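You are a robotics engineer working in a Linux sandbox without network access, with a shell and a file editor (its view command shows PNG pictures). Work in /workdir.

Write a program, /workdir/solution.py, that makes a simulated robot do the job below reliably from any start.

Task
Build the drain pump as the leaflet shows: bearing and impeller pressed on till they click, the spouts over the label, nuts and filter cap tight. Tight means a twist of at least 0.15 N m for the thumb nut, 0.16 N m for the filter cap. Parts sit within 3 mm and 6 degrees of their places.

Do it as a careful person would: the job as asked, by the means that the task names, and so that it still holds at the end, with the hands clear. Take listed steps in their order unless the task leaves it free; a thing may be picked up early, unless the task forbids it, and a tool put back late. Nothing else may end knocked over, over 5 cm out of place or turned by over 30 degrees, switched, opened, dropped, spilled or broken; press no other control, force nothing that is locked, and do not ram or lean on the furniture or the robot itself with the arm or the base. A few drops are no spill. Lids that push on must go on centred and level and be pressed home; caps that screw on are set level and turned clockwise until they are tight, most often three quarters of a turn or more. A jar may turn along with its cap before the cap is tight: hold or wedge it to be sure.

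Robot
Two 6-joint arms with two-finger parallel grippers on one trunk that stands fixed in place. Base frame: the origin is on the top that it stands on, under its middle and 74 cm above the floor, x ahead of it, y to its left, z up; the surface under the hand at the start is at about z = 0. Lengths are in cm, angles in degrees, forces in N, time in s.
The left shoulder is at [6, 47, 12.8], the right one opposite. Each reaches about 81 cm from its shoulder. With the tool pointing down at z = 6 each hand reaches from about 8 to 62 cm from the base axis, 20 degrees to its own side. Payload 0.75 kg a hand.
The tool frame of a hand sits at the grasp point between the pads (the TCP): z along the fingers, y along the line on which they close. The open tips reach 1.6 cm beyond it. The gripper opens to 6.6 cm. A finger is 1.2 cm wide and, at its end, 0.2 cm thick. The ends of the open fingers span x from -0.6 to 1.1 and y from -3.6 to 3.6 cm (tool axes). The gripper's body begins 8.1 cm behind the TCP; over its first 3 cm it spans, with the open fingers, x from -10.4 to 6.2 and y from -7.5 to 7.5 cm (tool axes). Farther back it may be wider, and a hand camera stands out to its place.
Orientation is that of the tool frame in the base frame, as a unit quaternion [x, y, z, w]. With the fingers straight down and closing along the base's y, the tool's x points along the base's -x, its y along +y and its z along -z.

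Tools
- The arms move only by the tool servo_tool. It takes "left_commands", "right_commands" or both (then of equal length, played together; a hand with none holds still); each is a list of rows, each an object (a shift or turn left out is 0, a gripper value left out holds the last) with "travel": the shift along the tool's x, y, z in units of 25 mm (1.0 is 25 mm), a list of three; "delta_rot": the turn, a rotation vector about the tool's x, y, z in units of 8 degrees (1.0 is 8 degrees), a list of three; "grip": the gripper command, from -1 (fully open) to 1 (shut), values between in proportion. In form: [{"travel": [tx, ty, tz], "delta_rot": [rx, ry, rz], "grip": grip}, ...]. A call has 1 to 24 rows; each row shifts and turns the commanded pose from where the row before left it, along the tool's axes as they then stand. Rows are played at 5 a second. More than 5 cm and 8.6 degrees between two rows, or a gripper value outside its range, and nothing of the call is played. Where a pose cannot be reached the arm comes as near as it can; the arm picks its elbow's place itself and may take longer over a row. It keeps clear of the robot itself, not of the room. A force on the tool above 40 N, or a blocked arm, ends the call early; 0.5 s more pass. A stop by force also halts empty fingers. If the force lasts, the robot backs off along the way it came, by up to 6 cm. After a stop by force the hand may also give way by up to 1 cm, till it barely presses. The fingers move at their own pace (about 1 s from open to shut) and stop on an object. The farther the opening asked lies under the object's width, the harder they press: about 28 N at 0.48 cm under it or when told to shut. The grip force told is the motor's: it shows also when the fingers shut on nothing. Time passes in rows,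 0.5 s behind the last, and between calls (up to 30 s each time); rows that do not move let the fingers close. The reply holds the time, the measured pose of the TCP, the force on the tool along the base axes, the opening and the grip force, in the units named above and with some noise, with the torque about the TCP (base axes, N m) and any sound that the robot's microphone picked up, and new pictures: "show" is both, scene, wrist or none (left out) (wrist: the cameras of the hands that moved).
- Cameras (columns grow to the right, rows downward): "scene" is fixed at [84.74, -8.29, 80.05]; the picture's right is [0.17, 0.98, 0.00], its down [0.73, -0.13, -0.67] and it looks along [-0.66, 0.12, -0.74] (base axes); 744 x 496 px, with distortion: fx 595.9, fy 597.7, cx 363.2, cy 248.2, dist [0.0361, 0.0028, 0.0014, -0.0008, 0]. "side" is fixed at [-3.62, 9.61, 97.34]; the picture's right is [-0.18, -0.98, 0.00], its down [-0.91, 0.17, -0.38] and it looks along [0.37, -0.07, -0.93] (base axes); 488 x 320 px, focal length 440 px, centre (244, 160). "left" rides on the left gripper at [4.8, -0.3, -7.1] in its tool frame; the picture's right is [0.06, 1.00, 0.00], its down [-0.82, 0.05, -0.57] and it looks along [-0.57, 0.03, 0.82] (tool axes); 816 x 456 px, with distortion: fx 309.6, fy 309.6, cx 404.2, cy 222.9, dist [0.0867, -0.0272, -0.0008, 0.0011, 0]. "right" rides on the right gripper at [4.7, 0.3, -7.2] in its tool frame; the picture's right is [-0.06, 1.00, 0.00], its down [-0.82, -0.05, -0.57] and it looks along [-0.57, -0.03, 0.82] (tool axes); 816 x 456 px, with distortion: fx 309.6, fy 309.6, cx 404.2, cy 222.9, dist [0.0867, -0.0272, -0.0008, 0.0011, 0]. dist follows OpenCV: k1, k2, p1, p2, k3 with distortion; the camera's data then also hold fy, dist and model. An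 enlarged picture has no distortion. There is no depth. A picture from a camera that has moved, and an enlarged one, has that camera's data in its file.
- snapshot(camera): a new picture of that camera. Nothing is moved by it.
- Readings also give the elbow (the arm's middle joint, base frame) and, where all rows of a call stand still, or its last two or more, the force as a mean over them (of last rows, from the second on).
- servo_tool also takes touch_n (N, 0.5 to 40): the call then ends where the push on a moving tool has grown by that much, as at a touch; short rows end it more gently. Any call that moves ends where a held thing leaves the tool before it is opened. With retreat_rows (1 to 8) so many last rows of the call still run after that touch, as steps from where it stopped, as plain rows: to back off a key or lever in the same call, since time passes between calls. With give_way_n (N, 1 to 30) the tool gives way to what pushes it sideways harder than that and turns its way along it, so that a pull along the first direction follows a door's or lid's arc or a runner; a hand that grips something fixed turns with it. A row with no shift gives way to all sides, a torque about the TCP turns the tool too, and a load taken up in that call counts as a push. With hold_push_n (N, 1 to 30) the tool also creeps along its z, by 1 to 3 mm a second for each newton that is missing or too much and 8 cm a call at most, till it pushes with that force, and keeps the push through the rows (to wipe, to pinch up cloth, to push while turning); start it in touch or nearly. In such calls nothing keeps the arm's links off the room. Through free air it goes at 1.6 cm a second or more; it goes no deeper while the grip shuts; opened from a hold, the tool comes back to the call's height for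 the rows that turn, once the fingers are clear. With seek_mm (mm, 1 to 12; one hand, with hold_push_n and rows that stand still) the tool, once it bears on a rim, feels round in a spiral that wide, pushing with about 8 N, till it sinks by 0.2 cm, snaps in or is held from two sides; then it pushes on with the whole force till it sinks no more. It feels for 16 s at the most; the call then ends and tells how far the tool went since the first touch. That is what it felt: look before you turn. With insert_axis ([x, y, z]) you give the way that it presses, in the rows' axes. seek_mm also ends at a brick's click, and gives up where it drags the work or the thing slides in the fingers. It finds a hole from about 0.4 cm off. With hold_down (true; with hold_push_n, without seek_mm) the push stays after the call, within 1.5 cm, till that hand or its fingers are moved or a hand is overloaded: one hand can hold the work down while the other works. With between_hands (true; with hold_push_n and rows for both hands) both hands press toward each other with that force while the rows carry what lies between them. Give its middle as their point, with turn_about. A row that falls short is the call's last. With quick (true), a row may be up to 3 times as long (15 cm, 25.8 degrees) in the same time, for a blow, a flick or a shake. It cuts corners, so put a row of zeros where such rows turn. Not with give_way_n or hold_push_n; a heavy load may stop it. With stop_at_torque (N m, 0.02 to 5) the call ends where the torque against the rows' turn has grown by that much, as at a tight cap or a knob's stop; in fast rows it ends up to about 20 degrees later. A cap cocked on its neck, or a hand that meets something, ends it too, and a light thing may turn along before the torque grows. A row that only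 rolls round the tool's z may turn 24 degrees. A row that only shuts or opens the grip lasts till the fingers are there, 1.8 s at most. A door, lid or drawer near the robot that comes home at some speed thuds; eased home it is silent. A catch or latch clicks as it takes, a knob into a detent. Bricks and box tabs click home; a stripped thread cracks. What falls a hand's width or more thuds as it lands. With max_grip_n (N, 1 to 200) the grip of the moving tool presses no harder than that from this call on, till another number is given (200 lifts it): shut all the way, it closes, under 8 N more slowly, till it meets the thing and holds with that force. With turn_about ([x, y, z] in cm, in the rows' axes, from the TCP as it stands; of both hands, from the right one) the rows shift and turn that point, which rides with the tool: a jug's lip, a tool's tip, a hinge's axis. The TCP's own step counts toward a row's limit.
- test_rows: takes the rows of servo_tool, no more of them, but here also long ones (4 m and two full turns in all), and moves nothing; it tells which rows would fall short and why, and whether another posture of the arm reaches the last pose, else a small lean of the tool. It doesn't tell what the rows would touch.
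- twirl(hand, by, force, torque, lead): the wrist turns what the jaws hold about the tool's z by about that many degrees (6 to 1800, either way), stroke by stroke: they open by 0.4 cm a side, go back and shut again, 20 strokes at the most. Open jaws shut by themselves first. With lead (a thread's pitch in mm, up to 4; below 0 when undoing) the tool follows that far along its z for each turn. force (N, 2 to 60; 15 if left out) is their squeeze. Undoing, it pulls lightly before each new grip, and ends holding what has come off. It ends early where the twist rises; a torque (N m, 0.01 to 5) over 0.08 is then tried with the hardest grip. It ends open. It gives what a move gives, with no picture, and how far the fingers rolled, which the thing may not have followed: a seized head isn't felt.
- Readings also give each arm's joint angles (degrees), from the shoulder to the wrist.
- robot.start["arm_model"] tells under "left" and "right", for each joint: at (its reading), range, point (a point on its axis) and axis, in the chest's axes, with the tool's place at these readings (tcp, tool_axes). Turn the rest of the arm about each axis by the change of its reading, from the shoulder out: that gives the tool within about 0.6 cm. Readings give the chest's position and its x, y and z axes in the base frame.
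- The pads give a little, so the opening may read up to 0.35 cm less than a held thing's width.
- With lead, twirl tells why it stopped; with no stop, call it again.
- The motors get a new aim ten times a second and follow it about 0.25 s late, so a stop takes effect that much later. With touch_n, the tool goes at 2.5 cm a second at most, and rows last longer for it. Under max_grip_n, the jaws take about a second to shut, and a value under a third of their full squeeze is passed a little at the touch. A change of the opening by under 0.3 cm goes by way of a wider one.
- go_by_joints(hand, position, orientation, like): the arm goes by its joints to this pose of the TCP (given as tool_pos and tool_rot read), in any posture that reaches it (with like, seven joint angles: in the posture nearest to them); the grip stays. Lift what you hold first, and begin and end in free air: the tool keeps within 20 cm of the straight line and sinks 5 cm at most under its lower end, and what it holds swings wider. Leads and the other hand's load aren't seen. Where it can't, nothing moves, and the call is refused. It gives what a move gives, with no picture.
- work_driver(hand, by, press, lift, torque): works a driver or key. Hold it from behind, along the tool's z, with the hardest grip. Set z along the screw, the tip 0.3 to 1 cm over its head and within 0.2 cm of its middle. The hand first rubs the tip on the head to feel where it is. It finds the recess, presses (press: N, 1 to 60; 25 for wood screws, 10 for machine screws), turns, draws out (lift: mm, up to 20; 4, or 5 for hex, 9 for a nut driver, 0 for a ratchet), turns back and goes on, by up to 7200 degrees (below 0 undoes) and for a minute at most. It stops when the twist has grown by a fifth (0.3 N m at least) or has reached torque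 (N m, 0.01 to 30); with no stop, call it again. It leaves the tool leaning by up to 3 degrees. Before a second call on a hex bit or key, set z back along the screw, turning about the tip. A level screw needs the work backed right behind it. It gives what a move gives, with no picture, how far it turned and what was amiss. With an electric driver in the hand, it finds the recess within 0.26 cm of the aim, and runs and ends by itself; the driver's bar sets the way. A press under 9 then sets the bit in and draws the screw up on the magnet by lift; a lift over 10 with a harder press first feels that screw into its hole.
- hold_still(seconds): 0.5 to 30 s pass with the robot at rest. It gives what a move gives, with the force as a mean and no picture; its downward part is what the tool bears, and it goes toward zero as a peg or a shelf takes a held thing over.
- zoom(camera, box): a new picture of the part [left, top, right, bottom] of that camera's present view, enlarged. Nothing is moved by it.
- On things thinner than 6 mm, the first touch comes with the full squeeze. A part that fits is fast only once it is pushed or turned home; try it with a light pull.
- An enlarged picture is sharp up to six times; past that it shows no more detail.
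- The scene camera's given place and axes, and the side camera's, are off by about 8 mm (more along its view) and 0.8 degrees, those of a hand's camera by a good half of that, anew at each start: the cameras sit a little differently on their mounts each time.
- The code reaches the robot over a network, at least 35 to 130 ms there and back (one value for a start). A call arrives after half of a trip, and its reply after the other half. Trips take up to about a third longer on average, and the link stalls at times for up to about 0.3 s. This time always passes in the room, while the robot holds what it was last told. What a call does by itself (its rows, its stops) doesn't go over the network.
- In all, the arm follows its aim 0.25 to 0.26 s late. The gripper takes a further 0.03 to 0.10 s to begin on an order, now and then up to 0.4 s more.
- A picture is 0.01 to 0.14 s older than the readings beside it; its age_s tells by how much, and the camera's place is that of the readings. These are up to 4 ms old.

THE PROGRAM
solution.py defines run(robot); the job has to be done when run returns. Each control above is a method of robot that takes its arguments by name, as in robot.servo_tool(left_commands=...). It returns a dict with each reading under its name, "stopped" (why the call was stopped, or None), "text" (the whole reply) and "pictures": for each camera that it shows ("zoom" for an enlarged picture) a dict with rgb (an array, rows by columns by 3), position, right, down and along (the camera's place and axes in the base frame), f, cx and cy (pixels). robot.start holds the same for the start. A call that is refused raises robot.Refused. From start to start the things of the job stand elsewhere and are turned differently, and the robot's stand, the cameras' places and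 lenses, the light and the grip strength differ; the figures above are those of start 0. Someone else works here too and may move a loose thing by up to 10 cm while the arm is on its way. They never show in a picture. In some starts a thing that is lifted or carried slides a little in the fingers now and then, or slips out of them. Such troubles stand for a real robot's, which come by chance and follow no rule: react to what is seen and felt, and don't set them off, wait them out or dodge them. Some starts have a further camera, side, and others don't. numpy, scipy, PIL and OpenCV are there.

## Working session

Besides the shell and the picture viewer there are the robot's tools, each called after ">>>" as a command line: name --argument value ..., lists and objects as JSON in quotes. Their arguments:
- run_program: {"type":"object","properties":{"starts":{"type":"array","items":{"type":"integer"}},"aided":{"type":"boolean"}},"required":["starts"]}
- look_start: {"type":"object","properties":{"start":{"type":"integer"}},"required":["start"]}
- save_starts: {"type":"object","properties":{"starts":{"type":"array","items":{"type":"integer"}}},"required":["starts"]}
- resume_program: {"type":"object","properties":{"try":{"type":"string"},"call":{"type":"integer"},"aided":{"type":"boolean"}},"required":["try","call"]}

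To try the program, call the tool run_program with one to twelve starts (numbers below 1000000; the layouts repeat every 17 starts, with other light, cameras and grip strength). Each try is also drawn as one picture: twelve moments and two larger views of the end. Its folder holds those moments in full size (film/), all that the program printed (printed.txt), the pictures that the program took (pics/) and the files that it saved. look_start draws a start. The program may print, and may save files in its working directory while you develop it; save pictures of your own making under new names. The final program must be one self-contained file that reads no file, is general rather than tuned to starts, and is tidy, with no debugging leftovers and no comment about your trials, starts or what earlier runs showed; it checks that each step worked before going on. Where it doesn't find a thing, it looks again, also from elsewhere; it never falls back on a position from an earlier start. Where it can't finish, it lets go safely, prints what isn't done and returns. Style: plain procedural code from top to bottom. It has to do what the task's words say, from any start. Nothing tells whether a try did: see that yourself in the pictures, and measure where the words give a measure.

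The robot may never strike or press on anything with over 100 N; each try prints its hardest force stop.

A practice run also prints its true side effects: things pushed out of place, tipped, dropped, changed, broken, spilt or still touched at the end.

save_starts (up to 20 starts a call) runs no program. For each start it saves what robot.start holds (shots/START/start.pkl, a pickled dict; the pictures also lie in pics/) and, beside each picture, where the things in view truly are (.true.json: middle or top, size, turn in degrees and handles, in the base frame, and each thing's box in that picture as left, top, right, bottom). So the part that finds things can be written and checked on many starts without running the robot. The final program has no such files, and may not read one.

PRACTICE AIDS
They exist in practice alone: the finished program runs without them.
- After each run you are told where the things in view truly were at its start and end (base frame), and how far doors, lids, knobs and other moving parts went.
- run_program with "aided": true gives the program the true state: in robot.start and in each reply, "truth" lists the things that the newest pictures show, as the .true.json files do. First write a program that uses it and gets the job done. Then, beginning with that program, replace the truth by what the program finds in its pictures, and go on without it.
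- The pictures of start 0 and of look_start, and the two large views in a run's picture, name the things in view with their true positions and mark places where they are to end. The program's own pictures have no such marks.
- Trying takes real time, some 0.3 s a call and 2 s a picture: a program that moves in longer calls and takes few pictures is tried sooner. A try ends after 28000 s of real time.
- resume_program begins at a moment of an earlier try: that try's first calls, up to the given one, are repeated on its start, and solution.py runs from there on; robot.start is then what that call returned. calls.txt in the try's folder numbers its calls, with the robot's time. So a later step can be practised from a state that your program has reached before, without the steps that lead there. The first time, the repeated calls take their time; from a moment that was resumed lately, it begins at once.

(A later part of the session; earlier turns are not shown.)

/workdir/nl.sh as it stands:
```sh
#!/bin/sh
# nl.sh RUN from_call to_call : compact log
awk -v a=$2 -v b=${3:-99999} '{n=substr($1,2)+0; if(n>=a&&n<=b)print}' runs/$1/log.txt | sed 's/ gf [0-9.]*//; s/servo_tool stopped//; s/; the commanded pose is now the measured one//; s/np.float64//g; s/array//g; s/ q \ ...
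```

>>> run_program --starts '[170,171,172,173,174,175,177,178,180,181,185,186]' --aided true

```text
start 170: the program ran to its end; ended at 804 s after 509 calls; force stops 0; side effects: none; picture: runs/026_start170/film.png
truly, at the start (base frame, cm): pump motor middle [27.2, 5.6, 5.6], turned 97.0 degrees; magnet rotor middle [27.6, 18.1, 4.0], turned -60.0 degrees; seal ring middle [34.3, 19.2, 2.0], turned -89.0 degrees; pump housing middle [40.6, -14.3, 4.7], turned -84.0 degrees; fluff filter middle [16.7, 34.2, 3.5], turned 163.0 degrees; brass bearing middle [34.7, 26.0, 1.5], turned 25.0 degrees; impeller middle [41.0, 19.5, 1.7], turned 29.0 degrees; thumb nut middle [22.3, -32.2, 1.7], turned 97.0 degrees; thumb nut middle [37.9, -3.2, 1.7], turned 132.0 degrees; thumb nut middle [16.9, -24.1, 1.7], turned 46.0 degrees; filter cap middle [24.1, -7.9, 2.9], turned -147.0 degrees; drain pump kit board middle [43.1, 0.8, 0.9], turned -89.0 degrees; leaflet middle [60.2, 1.1, 14.2], turned -89.0 degrees
truly, at the end (base frame, cm): pump motor middle [25.8, 0.8, 5.6], turned 136.0 degrees; magnet rotor middle [26.5, 1.6, 4.6], turned -42.0 degrees; seal ring middle [26.5, 1.6, 5.8], turned -118.0 degrees; pump housing middle [26.5, 1.6, 9.3], turned 136.0 degrees; fluff filter middle [26.5, 1.5, 11.5], turned 137.0 degrees; brass bearing middle [26.5, 1.6, 5.8], turned 40.0 degrees; impeller middle [26.5, 1.6, 7.2], turned -29.0 degrees; thumb nut middle [22.3, -32.2, 1.7], turned 97.0 degrees; thumb nut middle [37.9, -3.2, 1.7], turned 132.0 degrees; thumb nut middle [22.7, -2.5, 9.7], turned 10.0 degrees; filter cap middle [26.5, 1.5, 13.8], turned 159.0 degrees
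PLAN (('housing', 9, 0), ['rotor', 'cap'])

start 171: the program ran to its end; ended at 1549 s after 986 calls; force stops 0; side effects: none; picture: runs/026_start171/film.png
truly, at the start (base frame, cm): pump motor middle [38.3, 6.5, 5.6], turned 145.0 degrees; magnet rotor middle [16.1, -1.7, 4.0], turned 35.0 degrees; seal ring middle [32.4, 21.6, 2.0], turned -89.0 degrees; pump housing middle [41.6, -28.7, 4.7], turned -73.0 degrees; fluff filter middle [40.3, 19.7, 3.5], turned -120.0 degrees; brass bearing middle [24.3, 11.4, 1.5], turned -61.0 degrees; impeller middle [25.2, 40.2, 1.7], turned -139.0 degrees; thumb nut middle [14.9, -17.4, 1.7], turned 71.0 degrees; thumb nut middle [18.5, 3.7, 1.7], turned -100.0 degrees; thumb nut middle [38.2, -8.7, 1.7], turned -124.0 degrees; filter cap middle [24.4, -32.3, 2.9], turned -105.0 degrees; drain pump kit board middle [41.2, 3.2, 0.9], turned -89.0 degrees; leaflet middle [58.3, 3.6, 14.2], turned -89.0 degrees
truly, at the end (base frame, cm): pump motor middle [26.6, -1.8, 5.6], turned -109.0 degrees; magnet rotor middle [25.6, -1.4, 4.6], turned 61.0 degrees; seal ring middle [25.5, -1.5, 5.8], turned -127.0 degrees; pump housing middle [25.5, -1.5, 9.3], turned -109.0 degrees; fluff filter middle [40.5, 10.0, 3.5], turned -41.0 degrees; brass bearing middle [25.6, -1.4, 5.8], turned -14.0 degrees; impeller middle [25.6, -1.4, 7.2], turned 146.0 degrees; thumb nut middle [24.5, 4.1, 9.7], turned 46.0 degrees; thumb nut middle [25.5, -1.5, 9.0], turned -57.0 degrees; thumb nut middle [38.2, -8.7, 1.7], turned -124.0 degrees; filter cap middle [24.4, -32.3, 2.9], turned -105.0 degrees
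PLAN (('cap', -8, -3), ['rotor', 'bearing', 'nut'])
Stopped because the filter won't go on. Not done: filter, cap.

start 172: the program ran to its end; ended at 808 s after 578 calls; force stops 0; side effects: none; picture: runs/026_start172/film.png
truly, at the start (base frame, cm): pump motor middle [18.3, -0.6, 5.6], turned -109.0 degrees; magnet rotor middle [40.4, 17.0, 4.0], turned 112.0 degrees; seal ring middle [33.1, 16.1, 2.0], turned -90.0 degrees; pump housing middle [36.8, -22.9, 4.7], turned -90.0 degrees; fluff filter middle [43.6, 25.3, 3.5], turned 160.0 degrees; brass bearing middle [15.6, 18.5, 1.5], turned 149.0 degrees; impeller middle [35.6, 8.9, 1.7], turned 113.0 degrees; thumb nut middle [18.9, 13.8, 1.7], turned -91.0 degrees; thumb nut middle [41.0, -3.4, 1.7], turned -147.0 degrees; thumb nut middle [35.1, -35.3, 1.7], turned -126.0 degrees; filter cap middle [16.6, -26.4, 2.9], turned -179.0 degrees; drain pump kit board middle [41.5, -2.5, 0.9], turned -90.0 degrees; leaflet middle [58.6, -2.6, 14.2], turned -90.0 degrees
truly, at the end (base frame, cm): pump motor middle [24.5, -0.1, 5.6], turned -105.0 degrees; magnet rotor middle [23.5, 0.2, 4.6], turned 96.0 degrees; seal ring middle [23.5, 0.1, 5.8], turned -109.0 degrees; pump housing middle [23.4, 0.2, 9.3], turned -105.0 degrees; fluff filter middle [23.5, 0.2, 11.5], turned 120.0 degrees; brass bearing middle [23.5, 0.2, 5.8], turned 116.0 degrees; impeller middle [23.5, 0.2, 7.2], turned 57.0 degrees; thumb nut middle [22.7, 22.4, 1.7], turned -147.0 degrees; thumb nut middle [40.2, -10.1, 1.7], turned -159.0 degrees; thumb nut middle [22.0, 5.6, 9.7], turned -92.0 degrees; filter cap middle [23.5, 0.2, 13.8], turned -160.0 degrees
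PLAN (('filter', 2, -9), ['housing', 'nut'])

start 173: the program ran to its end; ended at 1046 s after 631 calls; force stops 0; side effects: none; picture: runs/026_start173/film.png
truly, at the start (base frame, cm): pump motor middle [36.7, -6.2, 5.6], turned 154.0 degrees; magnet rotor middle [23.2, -10.2, 4.0], turned 135.0 degrees; seal ring middle [33.0, 13.7, 2.0], turned -92.0 degrees; pump housing middle [35.4, -25.4, 4.7], turned -92.0 degrees; fluff filter middle [22.7, 0.5, 3.5], turned 41.0 degrees; brass bearing middle [43.2, 15.2, 1.5], turned 152.0 degrees; impeller middle [40.2, 27.2, 1.7], turned -110.0 degrees; thumb nut middle [34.1, 6.6, 1.7], turned -89.0 degrees; thumb nut middle [14.9, -33.1, 1.7], turned -125.0 degrees; thumb nut middle [31.8, -37.1, 1.7], turned 100.0 degrees; filter cap middle [38.6, -36.7, 2.9], turned 7.0 degrees; drain pump kit board middle [40.8, -5.1, 0.9], turned -92.0 degrees; leaflet middle [57.8, -5.8, 14.2], turned -92.0 degrees
truly, at the end (base frame, cm): pump motor middle [23.0, 1.5, 5.6], turned 155.0 degrees; magnet rotor middle [23.5, 2.5, 4.6], turned 134.0 degrees; seal ring middle [23.5, 2.4, 5.8], turned -126.0 degrees; pump housing middle [23.6, 2.5, 9.3], turned 155.0 degrees; fluff filter middle [23.5, 2.5, 11.5], turned 95.0 degrees; impeller middle [23.5, 2.5, 7.2], turned 144.0 degrees; thumb nut middle [34.3, 6.6, 1.7], turned -90.0 degrees; thumb nut middle [14.9, -33.1, 1.7], turned -125.0 degrees; thumb nut middle [21.1, -2.6, 9.7], turned 118.0 degrees; filter cap middle [23.5, 2.4, 13.8], turned 85.0 degrees
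PLAN (('nut', -7, 3), ['bearing', 'impeller'])

start 174: the program ran to its end; ended at 1076 s after 702 calls; force stops 1, the hardest at 40 N; side effects: none; picture: runs/026_start174/film.png
truly, at the start (base frame, cm): pump motor middle [40.1, 14.1, 5.6], turned -101.0 degrees; magnet rotor middle [30.2, 45.9, 4.0], turned 87.0 degrees; seal ring middle [32.7, 26.6, 2.0], turned -88.0 degrees; pump housing middle [38.5, -7.9, 4.7], turned -19.0 degrees; fluff filter middle [21.2, 44.8, 3.5], turned -138.0 degrees; brass bearing middle [36.8, 33.4, 1.5], turned 2.0 degrees; impeller middle [17.1, 19.5, 1.7], turned -68.0 degrees; thumb nut middle [21.0, 12.6, 1.7], turned 5.0 degrees; thumb nut middle [27.4, -24.6, 1.7], turned -151.0 degrees; thumb nut middle [20.0, 1.0, 1.7], turned 73.0 degrees; filter cap middle [35.5, -30.9, 2.9], turned -110.0 degrees; drain pump kit board middle [41.9, 8.4, 0.9], turned -88.0 degrees; leaflet middle [59.0, 9.1, 14.2], turned -88.0 degrees
truly, at the end (base frame, cm): pump motor middle [27.5, -0.9, 5.6], turned -100.0 degrees; magnet rotor middle [26.4, -0.7, 4.6], turned 32.0 degrees; seal ring middle [26.4, -0.7, 5.8], turned -25.0 degrees; pump housing middle [26.4, -0.7, 9.3], turned -100.0 degrees; fluff filter middle [26.4, -0.7, 11.5], turned 80.0 degrees; brass bearing middle [26.4, -0.7, 5.8], turned -66.0 degrees; impeller middle [26.4, -0.7, 7.2], turned -103.0 degrees; thumb nut middle [21.0, 12.6, 1.7], turned 5.0 degrees; thumb nut middle [27.4, -24.6, 1.7], turned -151.0 degrees; thumb nut middle [24.5, 4.6, 9.7], turned 72.0 degrees; filter cap middle [26.5, -0.7, 13.8], turned -75.0 degrees; drain pump kit board middle [42.0, 8.4, 0.9], turned -88.0 degrees
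PLAN (('nut', 8, -5), ['housing', 'filter'])

start 175: the program ran to its end; ended at 772 s after 533 calls; force stops 0; side effects: none; picture: runs/026_start175/film.png
truly, at the start (base frame, cm): pump motor middle [38.8, 1.5, 5.6], turned -176.0 degrees; magnet rotor middle [27.4, 6.0, 4.0], turned -38.0 degrees; seal ring middle [34.2, 20.3, 2.0], turned -92.0 degrees; pump housing middle [17.9, -10.2, 4.7], turned -101.0 degrees; fluff filter middle [28.5, 12.6, 3.5], turned 121.0 degrees; brass bearing middle [14.6, 4.5, 1.2], turned -94.0 degrees; impeller middle [25.8, 27.7, 1.7], turned -107.0 degrees; thumb nut middle [17.1, 9.8, 1.7], turned -151.0 degrees; thumb nut middle [15.4, -25.1, 1.7], turned -130.0 degrees; thumb nut middle [31.1, -18.2, 1.7], turned -150.0 degrees; filter cap middle [42.6, -14.3, 2.9], turned -60.0 degrees; drain pump kit board middle [42.1, 1.6, 0.9], turned -92.0 degrees; leaflet middle [59.2, 1.0, 14.2], turned -92.0 degrees
truly, at the end (base frame, cm): pump motor middle [23.6, 1.9, 5.6], turned 36.0 degrees; magnet rotor middle [24.3, 1.0, 4.6], turned -123.0 degrees; seal ring middle [24.3, 1.0, 5.8], turned 131.0 degrees; pump housing middle [24.3, 1.0, 9.3], turned 36.0 degrees; fluff filter middle [24.3, 1.0, 11.5], turned -10.0 degrees; brass bearing middle [24.3, 1.0, 5.8], turned -162.0 degrees; impeller middle [24.3, 1.0, 7.2], turned 141.0 degrees; thumb nut middle [17.1, 10.0, 1.7], turned -146.0 degrees; thumb nut middle [21.9, -4.1, 9.7], turned 59.0 degrees; thumb nut middle [29.7, -8.1, 1.7], turned -161.0 degrees; filter cap middle [24.3, 1.0, 13.8], turned -46.0 degrees
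PLAN (('cap', 10, 0), ['rotor', 'nut'])

start 177: the program ran to its end; ended at 904 s after 571 calls; force stops 0; side effects: none; picture: runs/026_start177/film.png
truly, at the start (base frame, cm): pump motor middle [23.8, -3.5, 5.6], turned -166.0 degrees; magnet rotor middle [24.9, -22.1, 4.0], turned -50.0 degrees; seal ring middle [34.0, 14.8, 2.0], turned -91.0 degrees; pump housing middle [37.5, -24.3, 4.7], turned -91.0 degrees; fluff filter middle [29.3, 30.8, 3.5], turned 5.0 degrees; brass bearing middle [25.8, 23.4, 1.5], turned 54.0 degrees; impeller middle [18.1, 24.1, 1.7], turned 129.0 degrees; thumb nut middle [26.8, -42.6, 1.7], turned -94.0 degrees; thumb nut middle [40.6, 3.8, 1.7], turned -9.0 degrees; thumb nut middle [36.2, -15.0, 1.7], turned -113.0 degrees; filter cap middle [18.1, -35.8, 2.9], turned 109.0 degrees; drain pump kit board middle [42.3, -3.8, 0.9], turned -91.0 degrees; leaflet middle [59.4, -4.0, 14.2], turned -91.0 degrees
truly, at the end (base frame, cm): pump motor middle [22.8, -0.6, 5.6], turned 150.0 degrees; magnet rotor middle [23.3, 0.4, 4.6], turned -86.0 degrees; seal ring middle [23.3, 0.4, 5.8], turned -118.0 degrees; pump housing middle [23.3, 0.5, 9.3], turned 150.0 degrees; fluff filter middle [23.3, 0.5, 11.5], turned -75.0 degrees; brass bearing middle [23.3, 0.4, 5.8], turned -7.0 degrees; impeller middle [23.3, 0.4, 7.2], turned 134.0 degrees; thumb nut middle [20.5, -4.5, 9.7], turned -71.0 degrees; thumb nut middle [40.6, 3.8, 1.7], turned -9.0 degrees; thumb nut middle [36.2, -15.0, 1.7], turned -113.0 degrees; filter cap middle [23.2, 0.4, 13.8], turned 110.0 degrees
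PLAN (('ring', 0, 9), ['rotor', 'rotor', 'cap'])

start 178: the program ran to its end; ended at 3213 s after 2041 calls; force stops 0; side effects: none; picture: runs/026_start178/film.png
truly, at the start (base frame, cm): pump motor middle [21.8, -10.8, 5.6], turned 180.0 degrees; magnet rotor middle [30.4, 3.3, 4.0], turned -1.0 degrees; seal ring middle [32.1, 11.1, 2.0], turned -87.0 degrees; pump housing middle [31.6, -37.2, 4.7], turned 18.0 degrees; fluff filter middle [34.6, 26.9, 3.5], turned -150.0 degrees; brass bearing middle [26.2, 24.3, 1.5], turned -114.0 degrees; impeller middle [43.7, 1.6, 1.7], turned -86.0 degrees; thumb nut middle [43.6, -34.3, 1.7], turned 56.0 degrees; thumb nut middle [19.7, -23.1, 1.7], turned -69.0 degrees; thumb nut middle [14.8, -32.6, 1.0], turned 137.0 degrees; filter cap middle [40.3, -13.8, 2.9], turned -110.0 degrees; drain pump kit board middle [41.5, -7.0, 0.9], turned -87.0 degrees; leaflet middle [58.6, -6.1, 14.2], turned -87.0 degrees
truly, at the end (base frame, cm): pump motor middle [22.7, -0.8, 5.6], turned 155.0 degrees; magnet rotor middle [23.2, 0.3, 4.6], turned -2.0 degrees; seal ring middle [23.2, 0.3, 5.8], turned -137.0 degrees; pump housing middle [23.2, 0.4, 9.3], turned 155.0 degrees; fluff filter middle [23.2, 0.3, 11.5], turned -71.0 degrees; brass bearing middle [23.2, 0.2, 5.8], turned 175.0 degrees; impeller middle [23.2, 0.3, 7.2], turned 140.0 degrees; thumb nut middle [20.8, -4.8, 9.7], turned 81.0 degrees; thumb nut middle [20.7, -13.1, 1.7], turned -61.0 degrees; thumb nut middle [14.8, -32.6, 1.0], turned 137.0 degrees; filter cap middle [23.2, 0.3, 13.8], turned -78.0 degrees; drain pump kit board middle [41.5, -6.9, 0.9], turned -87.0 degrees
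PLAN (('rotor', -9, 0), ['nut', 'nut', 'filter'])

start 180: the program ran to its end; ended at 877 s after 579 calls; force stops 0; side effects: none; picture: runs/026_start180/film.png
truly, at the start (base frame, cm): pump motor middle [18.9, -22.5, 5.6], turned -43.0 degrees; magnet rotor middle [43.7, -4.1, 4.0], turned 3.0 degrees; seal ring middle [32.2, 14.1, 2.0], turned -90.0 degrees; pump housing middle [38.6, -18.8, 4.7], turned 90.0 degrees; fluff filter middle [37.9, 33.6, 3.5], turned -115.0 degrees; brass bearing middle [34.3, 25.0, 1.5], turned -30.0 degrees; impeller middle [24.1, 13.3, 1.7], turned -48.0 degrees; thumb nut middle [16.3, -2.5, 1.7], turned 94.0 degrees; thumb nut middle [23.6, -10.9, 1.7], turned 109.0 degrees; thumb nut middle [36.6, -30.3, 1.7], turned 130.0 degrees; filter cap middle [26.9, -39.8, 2.9], turned -125.0 degrees; drain pump kit board middle [40.6, -4.5, 0.9], turned -90.0 degrees; leaflet middle [57.6, -4.6, 14.2], turned -90.0 degrees
truly, at the end (base frame, cm): pump motor middle [23.9, 0.5, 5.6], turned -88.0 degrees; magnet rotor middle [22.8, 0.5, 4.6], turned -72.0 degrees; seal ring middle [22.8, 0.4, 5.8], turned -100.0 degrees; pump housing middle [22.8, 0.4, 9.3], turned -88.0 degrees; fluff filter middle [22.9, 0.4, 11.5], turned 92.0 degrees; brass bearing middle [22.8, 0.4, 5.8], turned -50.0 degrees; impeller middle [22.8, 0.5, 7.2], turned 152.0 degrees; thumb nut middle [36.9, -6.9, 1.7], turned 74.0 degrees; thumb nut middle [23.1, -13.8, 1.9], turned 123.0 degrees; thumb nut middle [20.2, -4.5, 9.7], turned 133.0 degrees; filter cap middle [22.9, 0.4, 13.8], turned -64.0 degrees
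PLAN (('bearing', 6, 6), ['impeller', 'housing'])

start 181: the program ran to its end; ended at 894 s after 561 calls; force stops 0; side effects: none; picture: runs/026_start181/film.png
truly, at the start (base frame, cm): pump motor middle [30.2, 5.3, 5.6], turned -17.0 degrees; magnet rotor middle [16.1, 24.9, 4.0], turned 22.0 degrees; seal ring middle [33.5, 19.9, 2.0], turned -90.0 degrees; pump housing middle [35.2, -38.0, 4.7], turned -86.0 degrees; fluff filter middle [43.3, 19.5, 3.5], turned -10.0 degrees; brass bearing middle [16.7, -0.4, 1.5], turned 28.0 degrees; impeller middle [36.4, 39.2, 1.7], turned 167.0 degrees; thumb nut middle [34.1, -6.8, 1.7], turned 9.0 degrees; thumb nut middle [42.1, -27.4, 1.7], turned 175.0 degrees; thumb nut middle [39.8, -8.6, 1.7], turned -60.0 degrees; filter cap middle [16.1, -25.8, 2.9], turned 115.0 degrees; drain pump kit board middle [41.9, 1.4, 0.9], turned -90.0 degrees; leaflet middle [59.0, 1.2, 14.2], turned -90.0 degrees
truly, at the end (base frame, cm): pump motor middle [22.5, 1.2, 5.6], turned 11.0 degrees; magnet rotor middle [22.7, 0.1, 4.6], turned 17.0 degrees; seal ring middle [22.7, 0.1, 5.8], turned -74.0 degrees; pump housing middle [22.7, 0.1, 9.3], turned 11.0 degrees; fluff filter middle [22.6, 0.1, 11.5], turned -94.0 degrees; brass bearing middle [22.7, 0.1, 5.8], turned 64.0 degrees; impeller middle [22.7, 0.1, 7.2], turned 146.0 degrees; thumb nut middle [34.1, -6.8, 1.7], turned 9.0 degrees; thumb nut middle [21.6, 5.6, 9.7], turned -121.0 degrees; thumb nut middle [31.4, -8.6, 1.9], turned 112.0 degrees; filter cap middle [22.7, 0.2, 13.8], turned 121.0 degrees
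PLAN (('housing', -6, 2), ['ring', 'nut'])

start 185: the program did not end by itself; ended at 50 s after 37 calls; force stops 0; side effects: none; picture: runs/026_start185/film.png
truly, at the start (base frame, cm): pump motor middle [32.0, -4.0, 5.6], turned -121.0 degrees; magnet rotor middle [29.8, 11.0, 4.0], turned 16.0 degrees; seal ring middle [34.3, 16.9, 2.0], turned -90.0 degrees; pump housing middle [38.5, -22.1, 4.7], turned -90.0 degrees; fluff filter middle [23.5, 23.0, 3.5], turned 163.0 degrees; brass bearing middle [17.1, 4.7, 1.5], turned -63.0 degrees; impeller middle [20.4, -6.2, 1.7], turned -97.0 degrees; thumb nut middle [18.6, 12.4, 1.7], turned 46.0 degrees; thumb nut middle [17.8, -13.9, 1.7], turned 8.0 degrees; thumb nut middle [17.0, -27.6, 1.7], turned 117.0 degrees; filter cap middle [36.4, -36.5, 2.9], turned 51.0 degrees; drain pump kit board middle [42.9, -1.6, 0.9], turned -90.0 degrees; leaflet middle [60.0, -1.5, 14.2], turned -90.0 degrees
truly, at the end (base frame, cm): pump motor middle [32.0, -4.0, 5.6], turned -121.0 degrees; magnet rotor middle [29.8, 11.0, 4.0], turned 16.0 degrees; seal ring middle [34.3, 16.9, 2.0], turned -90.0 degrees; pump housing middle [38.5, -22.1, 4.7], turned -90.0 degrees; fluff filter middle [23.5, 23.0, 3.5], turned 163.0 degrees; brass bearing middle [17.1, 4.7, 1.5], turned -63.0 degrees; impeller middle [20.4, -6.2, 1.7], turned -97.0 degrees; thumb nut middle [18.6, 12.4, 1.7], turned 46.0 degrees; thumb nut middle [17.8, -13.9, 1.7], turned 8.0 degrees; thumb nut middle [17.0, -27.6, 1.7], turned 117.0 degrees; filter cap middle [36.4, -36.5, 2.9], turned 51.0 degrees; drain pump kit board middle [42.9, -1.6, 0.9], turned -90.0 degrees
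PLAN (('housing', 0, -9), ['rotor', 'bearing'])

start 186: the program ran to its end; ended at 4766 s after 1738 calls; force stops 0; side effects: none; picture: runs/026_start186/film.png
truly, at the start (base frame, cm): pump motor middle [17.2, 2.1, 5.7], turned -90.0 degrees; magnet rotor middle [42.7, 1.3, 4.0], turned -82.0 degrees; seal ring middle [35.3, 17.6, 2.0], turned -90.0 degrees; pump housing middle [43.2, -29.0, 4.7], turned 174.0 degrees; fluff filter middle [35.8, 2.4, 3.5], turned 152.0 degrees; brass bearing middle [28.8, -6.7, 1.5], turned 37.0 degrees; impeller middle [43.6, 13.1, 1.7], turned -175.0 degrees; thumb nut middle [29.7, -35.6, 1.7], turned -153.0 degrees; thumb nut middle [37.8, -9.7, 1.7], turned -35.0 degrees; thumb nut middle [26.7, -11.7, 1.7], turned -46.0 degrees; filter cap middle [18.5, -29.7, 2.9], turned 133.0 degrees; drain pump kit board middle [43.8, -0.9, 0.9], turned -90.0 degrees; leaflet middle [60.9, -0.9, 14.2], turned -90.0 degrees
truly, at the end (base frame, cm): pump motor middle [22.0, 2.6, 5.6], turned 24.0 degrees; magnet rotor middle [22.5, 1.5, 4.6], turned -105.0 degrees; seal ring middle [22.5, 1.6, 5.8], turned 180.0 degrees; pump housing middle [22.5, 1.5, 9.3], turned -96.0 degrees; fluff filter middle [22.6, 1.5, 11.5], turned 100.0 degrees; brass bearing middle [22.5, 1.6, 5.8], turned -59.0 degrees; impeller middle [22.5, 1.5, 7.2], turned 142.0 degrees; thumb nut middle [29.7, -35.6, 1.7], turned -153.0 degrees; thumb nut middle [20.2, 6.7, 9.7], turned -24.0 degrees; thumb nut middle [25.8, -12.4, 1.9], turned -47.0 degrees; filter cap middle [22.5, 1.5, 13.8], turned 93.0 degrees
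PLAN (('impeller', -4, -8), ['impeller', 'housing'])
```

```bash
cd /workdir; ls runs/026_start185; cat runs/026_start185/printed.txt; tail -20 runs/026_start185/log.txt | cut -c1-200; tail -5 runs/026_start185/calls.txt | cut -c1-200
```

```text
calls.txt
film
film.png
log.txt
pics
printed.txt
solution.py
tr
trace.pkl
PLAN (('housing', 0, -9), ['rotor', 'bearing'])
[20 10s]  #018 lead nut s=0.56 p=0.52 n=302 [ 36.74 -16.3    0.75] tilt 2.1
[21 30s] VISIT right [31.06 -3.27  3.77] [ 28.87 -15.34  17.87]
[22 30s]  #019 rough motor s=0.71 p=0.70 n=921 [28.87 -2.26  1.95] tilt 8.0 d [-2.29  1.05  1.42  4.98  6.64 -2.35]
[23 30s]    rivals 0.69
[23 30s]  #020 motor s=0.72 p=0.69 n=921 [28.85 -2.3   1.97] tilt 8.0 d [-2.31  1.01  1.44  4.81  6.75 -2.32]
[24 30s]  #021 rough nut s=0.80 p=0.83 n=300 [ 15.33 -12.36   2.76] tilt 7.8 d [-2.69  1.42  2.43  6.8   4.67 -0.73]
[25 30s]    rivals 0.84 0.43
[25 30s]  #022 nut s=0.82 p=0.84 n=300 [ 15.32 -12.37   2.75] tilt 7.8 d [-2.7   1.4   2.43  6.55  4.86 -1.05]
[26 36s] VISIT right [ 37.53 -21.95   4.2 ] [ 31.01 -24.17  18.38]
[27 36s]  #023 rough housing s=0.74 p=0.76 n=666 [ 36.24 -20.41   0.66] tilt 7.7 d [-2.46  1.53  0.06  5.97  5.71 -2.44]
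[28 36s]    rivals 0.82
[28 36s]  #024 housing s=0.80 p=0.82 n=666 [ 36.23 -20.41   0.67] tilt 7.8 d [-2.46  1.53  0.07  6.07  5.75 -2.48]
[30 42s] VISIT left [34.51 17.19  1.35] [28.5  27.6  17.51]
[31 42s]  #025 rough ring s=0.84 p=0.85 n=278 [35.4  16.17  2.17] tilt 3.2 d [ 0.91 -1.02  1.07 -0.58 -2.84 -0.05]
[32 42s]    rivals 0.81 0.81
[32 42s]  #026 ring s=0.83 p=0.81 n=278 [35.38 16.2   2.21] tilt 3.1 d [ 0.88 -0.99  1.12 -0.29 -2.83  0.16]
[33 42s]  #027 rough filter s=0.77 p=0.80 n=483 [24.53 22.32  0.97] tilt 3.1 d [ 1.01 -0.65  0.49  0.37 -2.97  0.23]
[34 42s]    rivals 0.77 0.55
[34 42s]  #028 filter s=0.76 p=0.77 n=482 [24.52 22.31  0.96] tilt 3.0 d [ 1.01 -0.66  0.49 -0.01 -2.81  0.2 ]
[36 50s] VISIT right [20.49 -6.15  1.2 ] [ 18.4  -18.1   16.99]
33 42.4 s zoom
34 42.9 s zoom
35 46.3 s servo_tool
36 49.6 s servo_tool
37 49.6 s zoom
```

```bash
cd /workdir; grep "CHECKPOINT\|LOSE\|RELOCATE\|MISSED\|FASTENED\|anew\|DROP\|SHOVE\|FOOLED\|DRAG\|FINISH\|FIT " runs/026_start186/log.txt | cut -c1-170 | head -120
```

```text
[59 61s] CHECKPOINT motor real 244 cpu 29
[59 61s] RELOCATE motor left 0.88 lean 10.00 tool tilt 1.22 to 0
[81 95s] CHECKPOINT rotor real 296 cpu 33
[81 95s] FIT rotor left lean 15.00
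[102 123s] MISFIT rotor felt True seen (array([-0.02,  0.06, -0.07]), np.float64(0.4))
[102 123s] CHECKPOINT bearing real 335 cpu 35
[102 123s] FIT bearing right lean 0.00
[123 154s] MISFIT bearing felt True seen (array([-0.  ,  0.  ,  0.05]), np.float64(0.2))
[123 154s] CHECKPOINT impeller real 378 cpu 36
[123 154s] SHOVE [-6.49 -6.15  0.  ]
[128 163s]    DRAG right [20.24 -4.99  9.36] axis [-0.07  0.21] gap 0.52 gf 25.40 F [0.8, 0.5, -1.4] T [-0.01, 0.11, 0.07] q [ 71.5  19.8  85.8  -0.1  74.6 -33.2]
[134 172s] SHOVED [17.03 -6.09  0.86] 0.29
[134 172s] FIT impeller left lean 0.00
[141 186s] FOOLED
[142 187s]    DROP impeller left [34.33  7.27  7.67] axis [-0.09 -0.37] gap 1.56 gf 25.40 F [1.0, -2.4, -3.3] T [-0.08, -0.06, 0.07] q [54.6 29.1 73.  -0.2 78.2 -0.6]
[145 190s] LOSE impeller [34.42  7.08 12.04]
[157 196s] FIT impeller left lean 0.00
[168 209s] LOSE motor [23.12 -0.17  0.9 ]
[192 261s] RELOCATE motor left 0.52 lean 0.00 tool tilt 0.29 to 0
[214 287s] FIT impeller left lean 0.00
[232 309s] MISFIT impeller felt True seen (array([ 0.02,  0.03, -0.04]), np.float64(0.3))
[232 309s] CHECKPOINT ring real 627 cpu 78
[232 309s] FIT ring left lean 0.00
[252 351s] LOSE motor [23.17 -0.02  0.9 ]
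[280 429s] MISFIT ring felt True seen (array([-0.02,  0.06, -0.03]), np.float64(1.5))
[280 429s] CHECKPOINT housing real 881 cpu 114
[280 429s] FIT housing right lean 0.00
[289 451s]    DROP housing right [ 28.69 -10.57  11.43] axis [-0.51  0.66] gap 4.88 gf 26.20 F [-5.3, -8.5, -4.0] T [-0.03, -0.06, -0.08] q [ 58.7  14.8  77.9  -0.7  87.6
[292 455s] LOSE housing [ 28.61 -10.05  21.14]
[440 1563s] LOSE filter [18 -8]
[440 1563s] LOSE cap [18 -8]
[440 1563s] LOSE collar [18 -8]
[440 1563s] LOSE nut [18 -8]
[440 1563s] LOSE nut [18 -8]
[440 1563s] LOSE nut [18 -8]
[455 1615s] LOSE nut [ 23.86 -14.71   1.76]
[487 1704s] LOSE nut [ 30.29 -35.33   0.9 ]
[494 1714s] LOSE nut [ 24.87 -15.73   1.73]
[500 1725s] LOSE nut [ 27.59 -16.19   1.42]
[505 1736s]  #267 anew nut s=0.81 p=0.82 n=300 [ 30.28 -35.34   0.95] tilt 0.3
[534 1826s] LOSE nut [ 24.43 -13.91   0.68]
[540 1837s] LOSE nut [ 21.57 -13.04   0.4 ]
[574 1966s] LOSE nut [18.59 44.12  4.12]
[578 1984s] FIT housing right lean 0.00
[600 2019s] MISFIT housing felt True seen (array([ 0.02, -0.05, -0.02]), np.float64(0.1))
[600 2019s] CHECKPOINT nut real 4514 cpu 2199
[600 2019s] FIT nut right lean 0.00
[619 2060s] MISFIT nut felt True seen (array([-0.01, -0.  ,  0.05]), np.float64(0.5))
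[705 2214s] FASTENED nut True (array([-0.03,  0.01, -0.03]), np.float64(0.4))
[706 2214s] CHECKPOINT filter real 5046 cpu 2208
[706 2214s] FIT filter left lean 0.00
[725 2240s] MISFIT filter felt True seen (array([ 0.16,  0.  , -0.04]), np.float64(0.9))
[725 2240s] CHECKPOINT cap real 5099 cpu 2211
[725 2240s] FIT cap right lean 0.00
[738 2259s] LOSE pump [22.35  1.86  0.89]
[772 2340s] LOSE pump [22.31  1.88  0.9 ]
[791 2393s] LOSE pump [22.33  1.87  0.9 ]
[810 2446s] LOSE pump [22.32  1.85  0.9 ]
[830 2498s] LOSE pump [22.3   1.9   0.89]
[850 2550s] LOSE pump [22.32  1.87  0.89]
[870 2602s] LOSE pump [22.3   1.87  0.9 ]
[890 2655s] LOSE pump [22.29  1.89  0.89]
[910 2708s] LOSE pump [22.31  1.88  0.9 ]
[930 2760s] LOSE pump [22.32  1.89  0.9 ]
[950 2812s] LOSE pump [22.32  1.86  0.9 ]
[975 2867s] FIT cap right lean 0.00
[989 2889s] LOSE pump [22.31  1.87  0.9 ]
[1008 2941s] LOSE pump [22.32  1.88  0.9 ]
[1027 2993s] LOSE pump [22.32  1.87  0.9 ]
[1046 3046s] LOSE pump [22.32  1.88  0.89]
[1066 3099s] LOSE pump [22.33  1.89  0.89]
[1086 3151s] LOSE pump [22.34  1.87  0.9 ]
[1106 3204s] LOSE pump [22.33  1.89  0.9 ]
[1125 3256s] LOSE pump [22.32  1.87  0.9 ]
[1145 3308s] LOSE pump [22.33  1.86  0.9 ]
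[1164 3359s] LOSE pump [22.33  1.86  0.9 ]
[1183 3410s] LOSE pump [22.3   1.89  0.89]
[1208 3465s] FIT cap right lean 0.00
[1221 3486s] LOSE pump [22.32  1.89  0.9 ]
[1241 3538s] LOSE pump [22.32  1.89  0.89]
[1260 3588s] LOSE pump [22.32  1.87  0.9 ]
[1280 3639s] LOSE pump [22.31  1.89  0.89]
[1299 3691s] LOSE pump [22.33  1.88  0.9 ]
[1319 3741s] LOSE pump [22.33  1.87  0.9 ]
[1338 3793s] LOSE pump [22.33  1.86  0.9 ]
[1358 3845s] LOSE pump [22.34  1.88  0.9 ]
[1377 3896s] LOSE pump [22.32  1.86  0.9 ]
[1395 3947s] LOSE pump [22.33  1.87  0.9 ]
[1415 3998s] LOSE pump [22.35  1.86  0.9 ]
[1439 4053s] FIT cap right lean 0.00
[1453 4073s] LOSE pump [22.33  1.86  0.9 ]
[1471 4124s] LOSE pump [22.33  1.87  0.9 ]
[1490 4175s] LOSE pump [22.35  1.87  0.9 ]
[1509 4226s] LOSE pump [22.35  1.84  0.9 ]
[1529 4277s] LOSE pump [22.33  1.88  0.9 ]
[1546 4329s] LOSE pump [22.35  1.86  0.9 ]
[1566 4381s] LOSE pump [22.35  1.84  0.9 ]
[1585 4434s] LOSE pump [22.33  1.88  0.89]
[1602 4485s] LOSE pump [22.33  1.88  0.9 ]
[1621 4537s] LOSE pump [22.37  1.84  0.9 ]
[1640 4588s] LOSE pump [22.37  1.85  0.9 ]
[1666 4644s] FIT cap right lean 0.00
[1686 4676s] MISFIT cap felt True seen (array([ 0.04, -0.04, -0.06]), np.float64(0.2))
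[1736 4761s] FASTENED cap True (array([ 0.04, -0.02, -0.07]), np.float64(1.2))
[1738 4766s] FINISH [] real 11172 cpu 4674
```

```bash
cd /workdir; cat /sys/fs/cgroup/memory.events /sys/fs/cgroup/memory.peak /sys/fs/cgroup/memory.max 2>&1; dmesg 2>&1 | tail -20; free -m; df -h /workdir; du -sh runs; W=220 ./nl.sh 026_start186 232 282
```

```text
cat: /sys/fs/cgroup/memory.events: No such file or directory
cat: /sys/fs/cgroup/memory.peak: No such file or directory
cat: /sys/fs/cgroup/memory.max: No such file or directory
bash: line 268: dmesg: command not found
               total        used        free      shared  buff/cache   available
Mem:            3984         376        3032          13         832        3608
Swap:              0           0           0
Filesystem      Size  Used Avail Use% Mounted on
/dev/vda        252G   16G   66G  20% /
14G	runs
[232 309s] #116 fitted impeller s=0.78 p=0.81 n=419 [23.12 0.01 6.36] tilt 0.4 d [ 0. 0.03 -0.04 -0.09 -0.34 27.29]
[232 309s] MISFIT impeller felt True seen (([ 0.02, 0.03, -0.04]), (0.3))
[232 309s] CHECKPOINT ring real 627 cpu 78
[232 309s] FIT ring left lean 0.00
[234 313s] #117 ring s=0.82 p=0.82 n=274 [35.4 17.75 1.75] tilt 0.4 d [-0. -0.01 -0. 0.17 -0.13 0.55]
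[236 316s] trimmed [35.4 17.76 2.18] left [35.43 17.75 2.85] axis [-0.42 0.14] gap 6.56 F [-4.2, 5.4, -0.2] T [0.02, 0.09, -0.08] q6 7.4
[237 318s] down [35.4 17.76 1.7 ] left [35.51 17.69 2.09] axis [-0.36 -0. ] gap 6.56 F [3.2, -3.1, -0.6] T [0.12, -0.02, 0.06] q6 6.9
[238 319s] shut left [35.54 17.68 2.08] axis [-0.5 -0.08] gap 5.99 F [5.0, -5.4, 0.4] T [0.03, 0.16, 0.08] q6 6.9
[241 325s] #118 held ring s=0.79 p=0.80 n=263 [23.45 -0.32 8.45] tilt 1.0 d [-0.2 -0.34 0.04 -0.96 -0.16 -0.02]
[242 325s] #119 motor s=0.65 p=0.67 n=730 [23.17 -0.02 0.91] tilt 0.1 d [ 0.05 0. 0.02 0.07 -0.06 0.02]
[243 326s] trimmed [23.17 -0.03 6.3 ] left [23.12 0.01 6.82] axis [-0.06 0.01] gap 5.99 F [-1.5, 0.9, 2.3] T [-0.06, -0.07, 0.04] q6 -50.9
[244 328s] neared -0.02 left [23.08 0.16 6.28] axis [ 0.24 -0.48] gap 5.99 F [-2.7, 6.8, 1.0] T [-0.13, -0.13, 0.08] q6 -51.1
[245 329s] entered -0.29 left [23.12 0.11 6.01] axis [ 0.42 -0.77] gap 5.99 F [-1.7, 5.3, 4.6] T [-0.09, -0.04, 0.13] q6 -51.2
[246 346s] ! servo_tool None ['the left tool went since the first touch: [-0.66, 0.42, -0.11]']
[246 346s] sought -0.50 left [22.53 0.45 5.8 ] axis [-0.28 -0.56] gap 5.99 F [7.2, -12.1, 6.6] T [0.05, -0.08, -0.03] q6 -49.1
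[249 351s] #120 held ring s=0.85 p=0.85 n=252 [22.52 -0.11 8.71] tilt 9.7 d [ 0.02 -0.04 0.1 -8.33 -4.43 0.13]
[250 351s] #121 motor s=0.35 p=0.33 n=399 [21.93 0.72 0.85] tilt 0.3 d [-1.24 0.74 -0.05 0.24 -0. -0.65]
[251 351s] #122 rough motor s=0.24 p=0.29 n=631 [23.63 -2.13 0.9 ] tilt 0.9 d [ 0.46 -2.1 -0. -0.75 0.47 0.29]
[252 351s] rivals 0.19
[252 351s] #123 motor s=0.18 p=0.19 n=625 [23.92 -2.39 0.96] tilt 1.5 d [ 0.75 -2.37 0.05 -1.24 0.84 1.65]
[252 351s] LOSE motor [23.17 -0.02 0.9 ]
[254 360s] VISIT right [23.17 -0.02 1.9 ] [ 20.71 -12.13 16.99]
[259 360s] #124 cell 23 0 0
[259 360s] #125 cell 23 -5 0
[259 360s] #126 cell 23 5 0
[259 360s] #127 cell 33 -15 0
[259 360s] #128 cell 43 -15 0
[259 360s] #129 lead motor s=0.65 p=0.65 n=1030 [21.86 0.95 0.88] tilt 0.4
[260 392s] VISIT right [21.93 0.86 4.12] [18.39 -5.16 18.15]
[261 392s] #130 rough motor s=0.79 p=0.78 n=1042 [21.9 0.89 0.9 ] tilt 0.1 d [ 0.04 -0.07 0.01 -0.21 -0.1 0.01]
[262 392s] rivals 0.77
[262 392s] #131 motor s=0.78 p=0.77 n=1042 [21.9 0.89 0.89] tilt 0.1 d [ 0.04 -0.06 0.01 -0.22 -0.11 0.01]
[263 392s] #132 filter s=0.75 p=0.75 n=546 [36.07 2.6 0.91] tilt 0.3 d [-0.02 0.05 0. 0.22 -0.15 0.5 ]
[264 392s] #133 collar s=0.89 p=0.90 n=231 [25.98 14.08 1. ] tilt 0.5 d [ 0.02 -0.09 0.06 0.52 -0.11 -0.09]
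[265 392s] #134 nut s=0.82 p=0.82 n=290 [38.11 -9.47 0.9 ] tilt 0.2 d [ 0.02 0.03 0. -0.15 0.2 0.6 ]
[266 392s] #135 nut s=0.83 p=0.84 n=300 [ 27.04 -11.5 0.95] tilt 0.5 d [ 0.02 -0.05 0.07 -0.32 0.45 1.25]
[269 403s] #136 held ring s=0.78 p=0.77 n=250 [22.01 1.22 7.85] tilt 0.9 d [ 0. 0. -0.01 -0.17 0.02 -0. ]
[270 403s] #137 motor s=0.68 p=0.71 n=701 [21.95 0.86 0.89] tilt 0.1 d [ 0.04 -0.03 -0. 0.08 -0.05 -0.06]
[271 405s] trimmed [21.94 0.86 6.3 ] left [21.96 0.86 6.89] axis [-0.29 -0.45] gap 5.99 F [-0.2, -1.1, 3.1] T [0.11, -0.01, -0.09] q6 -45.8
[272 406s] neared 0.15 left [21.93 0.86 6.45] axis [ 0.07 -0.61] gap 5.99 F [-0.5, 0.0, 2.3] T [-0.03, -0.03, -0.08] q6 -45.7
[273 407s] entered -0.37 left [21.92 0.96 5.94] axis [ 0.27 -1.15] gap 5.99 F [-2.1, 4.7, 6.9] T [-0.06, 0.04, -0.03] q6 -45.7
[274 424s] ! servo_tool None ['the left tool went since the first touch: [0.3, -0.09, -0.55]']
[274 424s] sought -0.94 left [22.23 0.83 5.36] axis [-0.17 -0.88] gap 5.99 F [2.5, -15.4, 7.9] T [0.05, -0.07, -0.12] q6 -45.6
[275 425s] pressed -0.14 left [22.22 0.86 5.35] axis [-0.18 -0.88] gap 5.99 F [0.2, -3.2, 11.2] T [-0.18, -0.22, -0.01] q6 -45.5
[279 429s] #138 motor s=0.73 p=0.75 n=773 [22.2 1.01 0.88] tilt 0.1 d [ 0.25 0.15 -0.02 0.06 -0.04 0.11]
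[280 429s] #139 fitted ring s=0.87 p=0.81 n=161 [22.15 1.05 5.46] tilt 1.5 d [-0.04 0.04 -0.03 1.5 0.07 0. ]
[280 429s] MISFIT ring felt True seen (([-0.02, 0.06, -0.03]), (1.5))
[280 429s] CHECKPOINT housing real 881 cpu 114
[280 429s] FIT housing right lean 0.00
```

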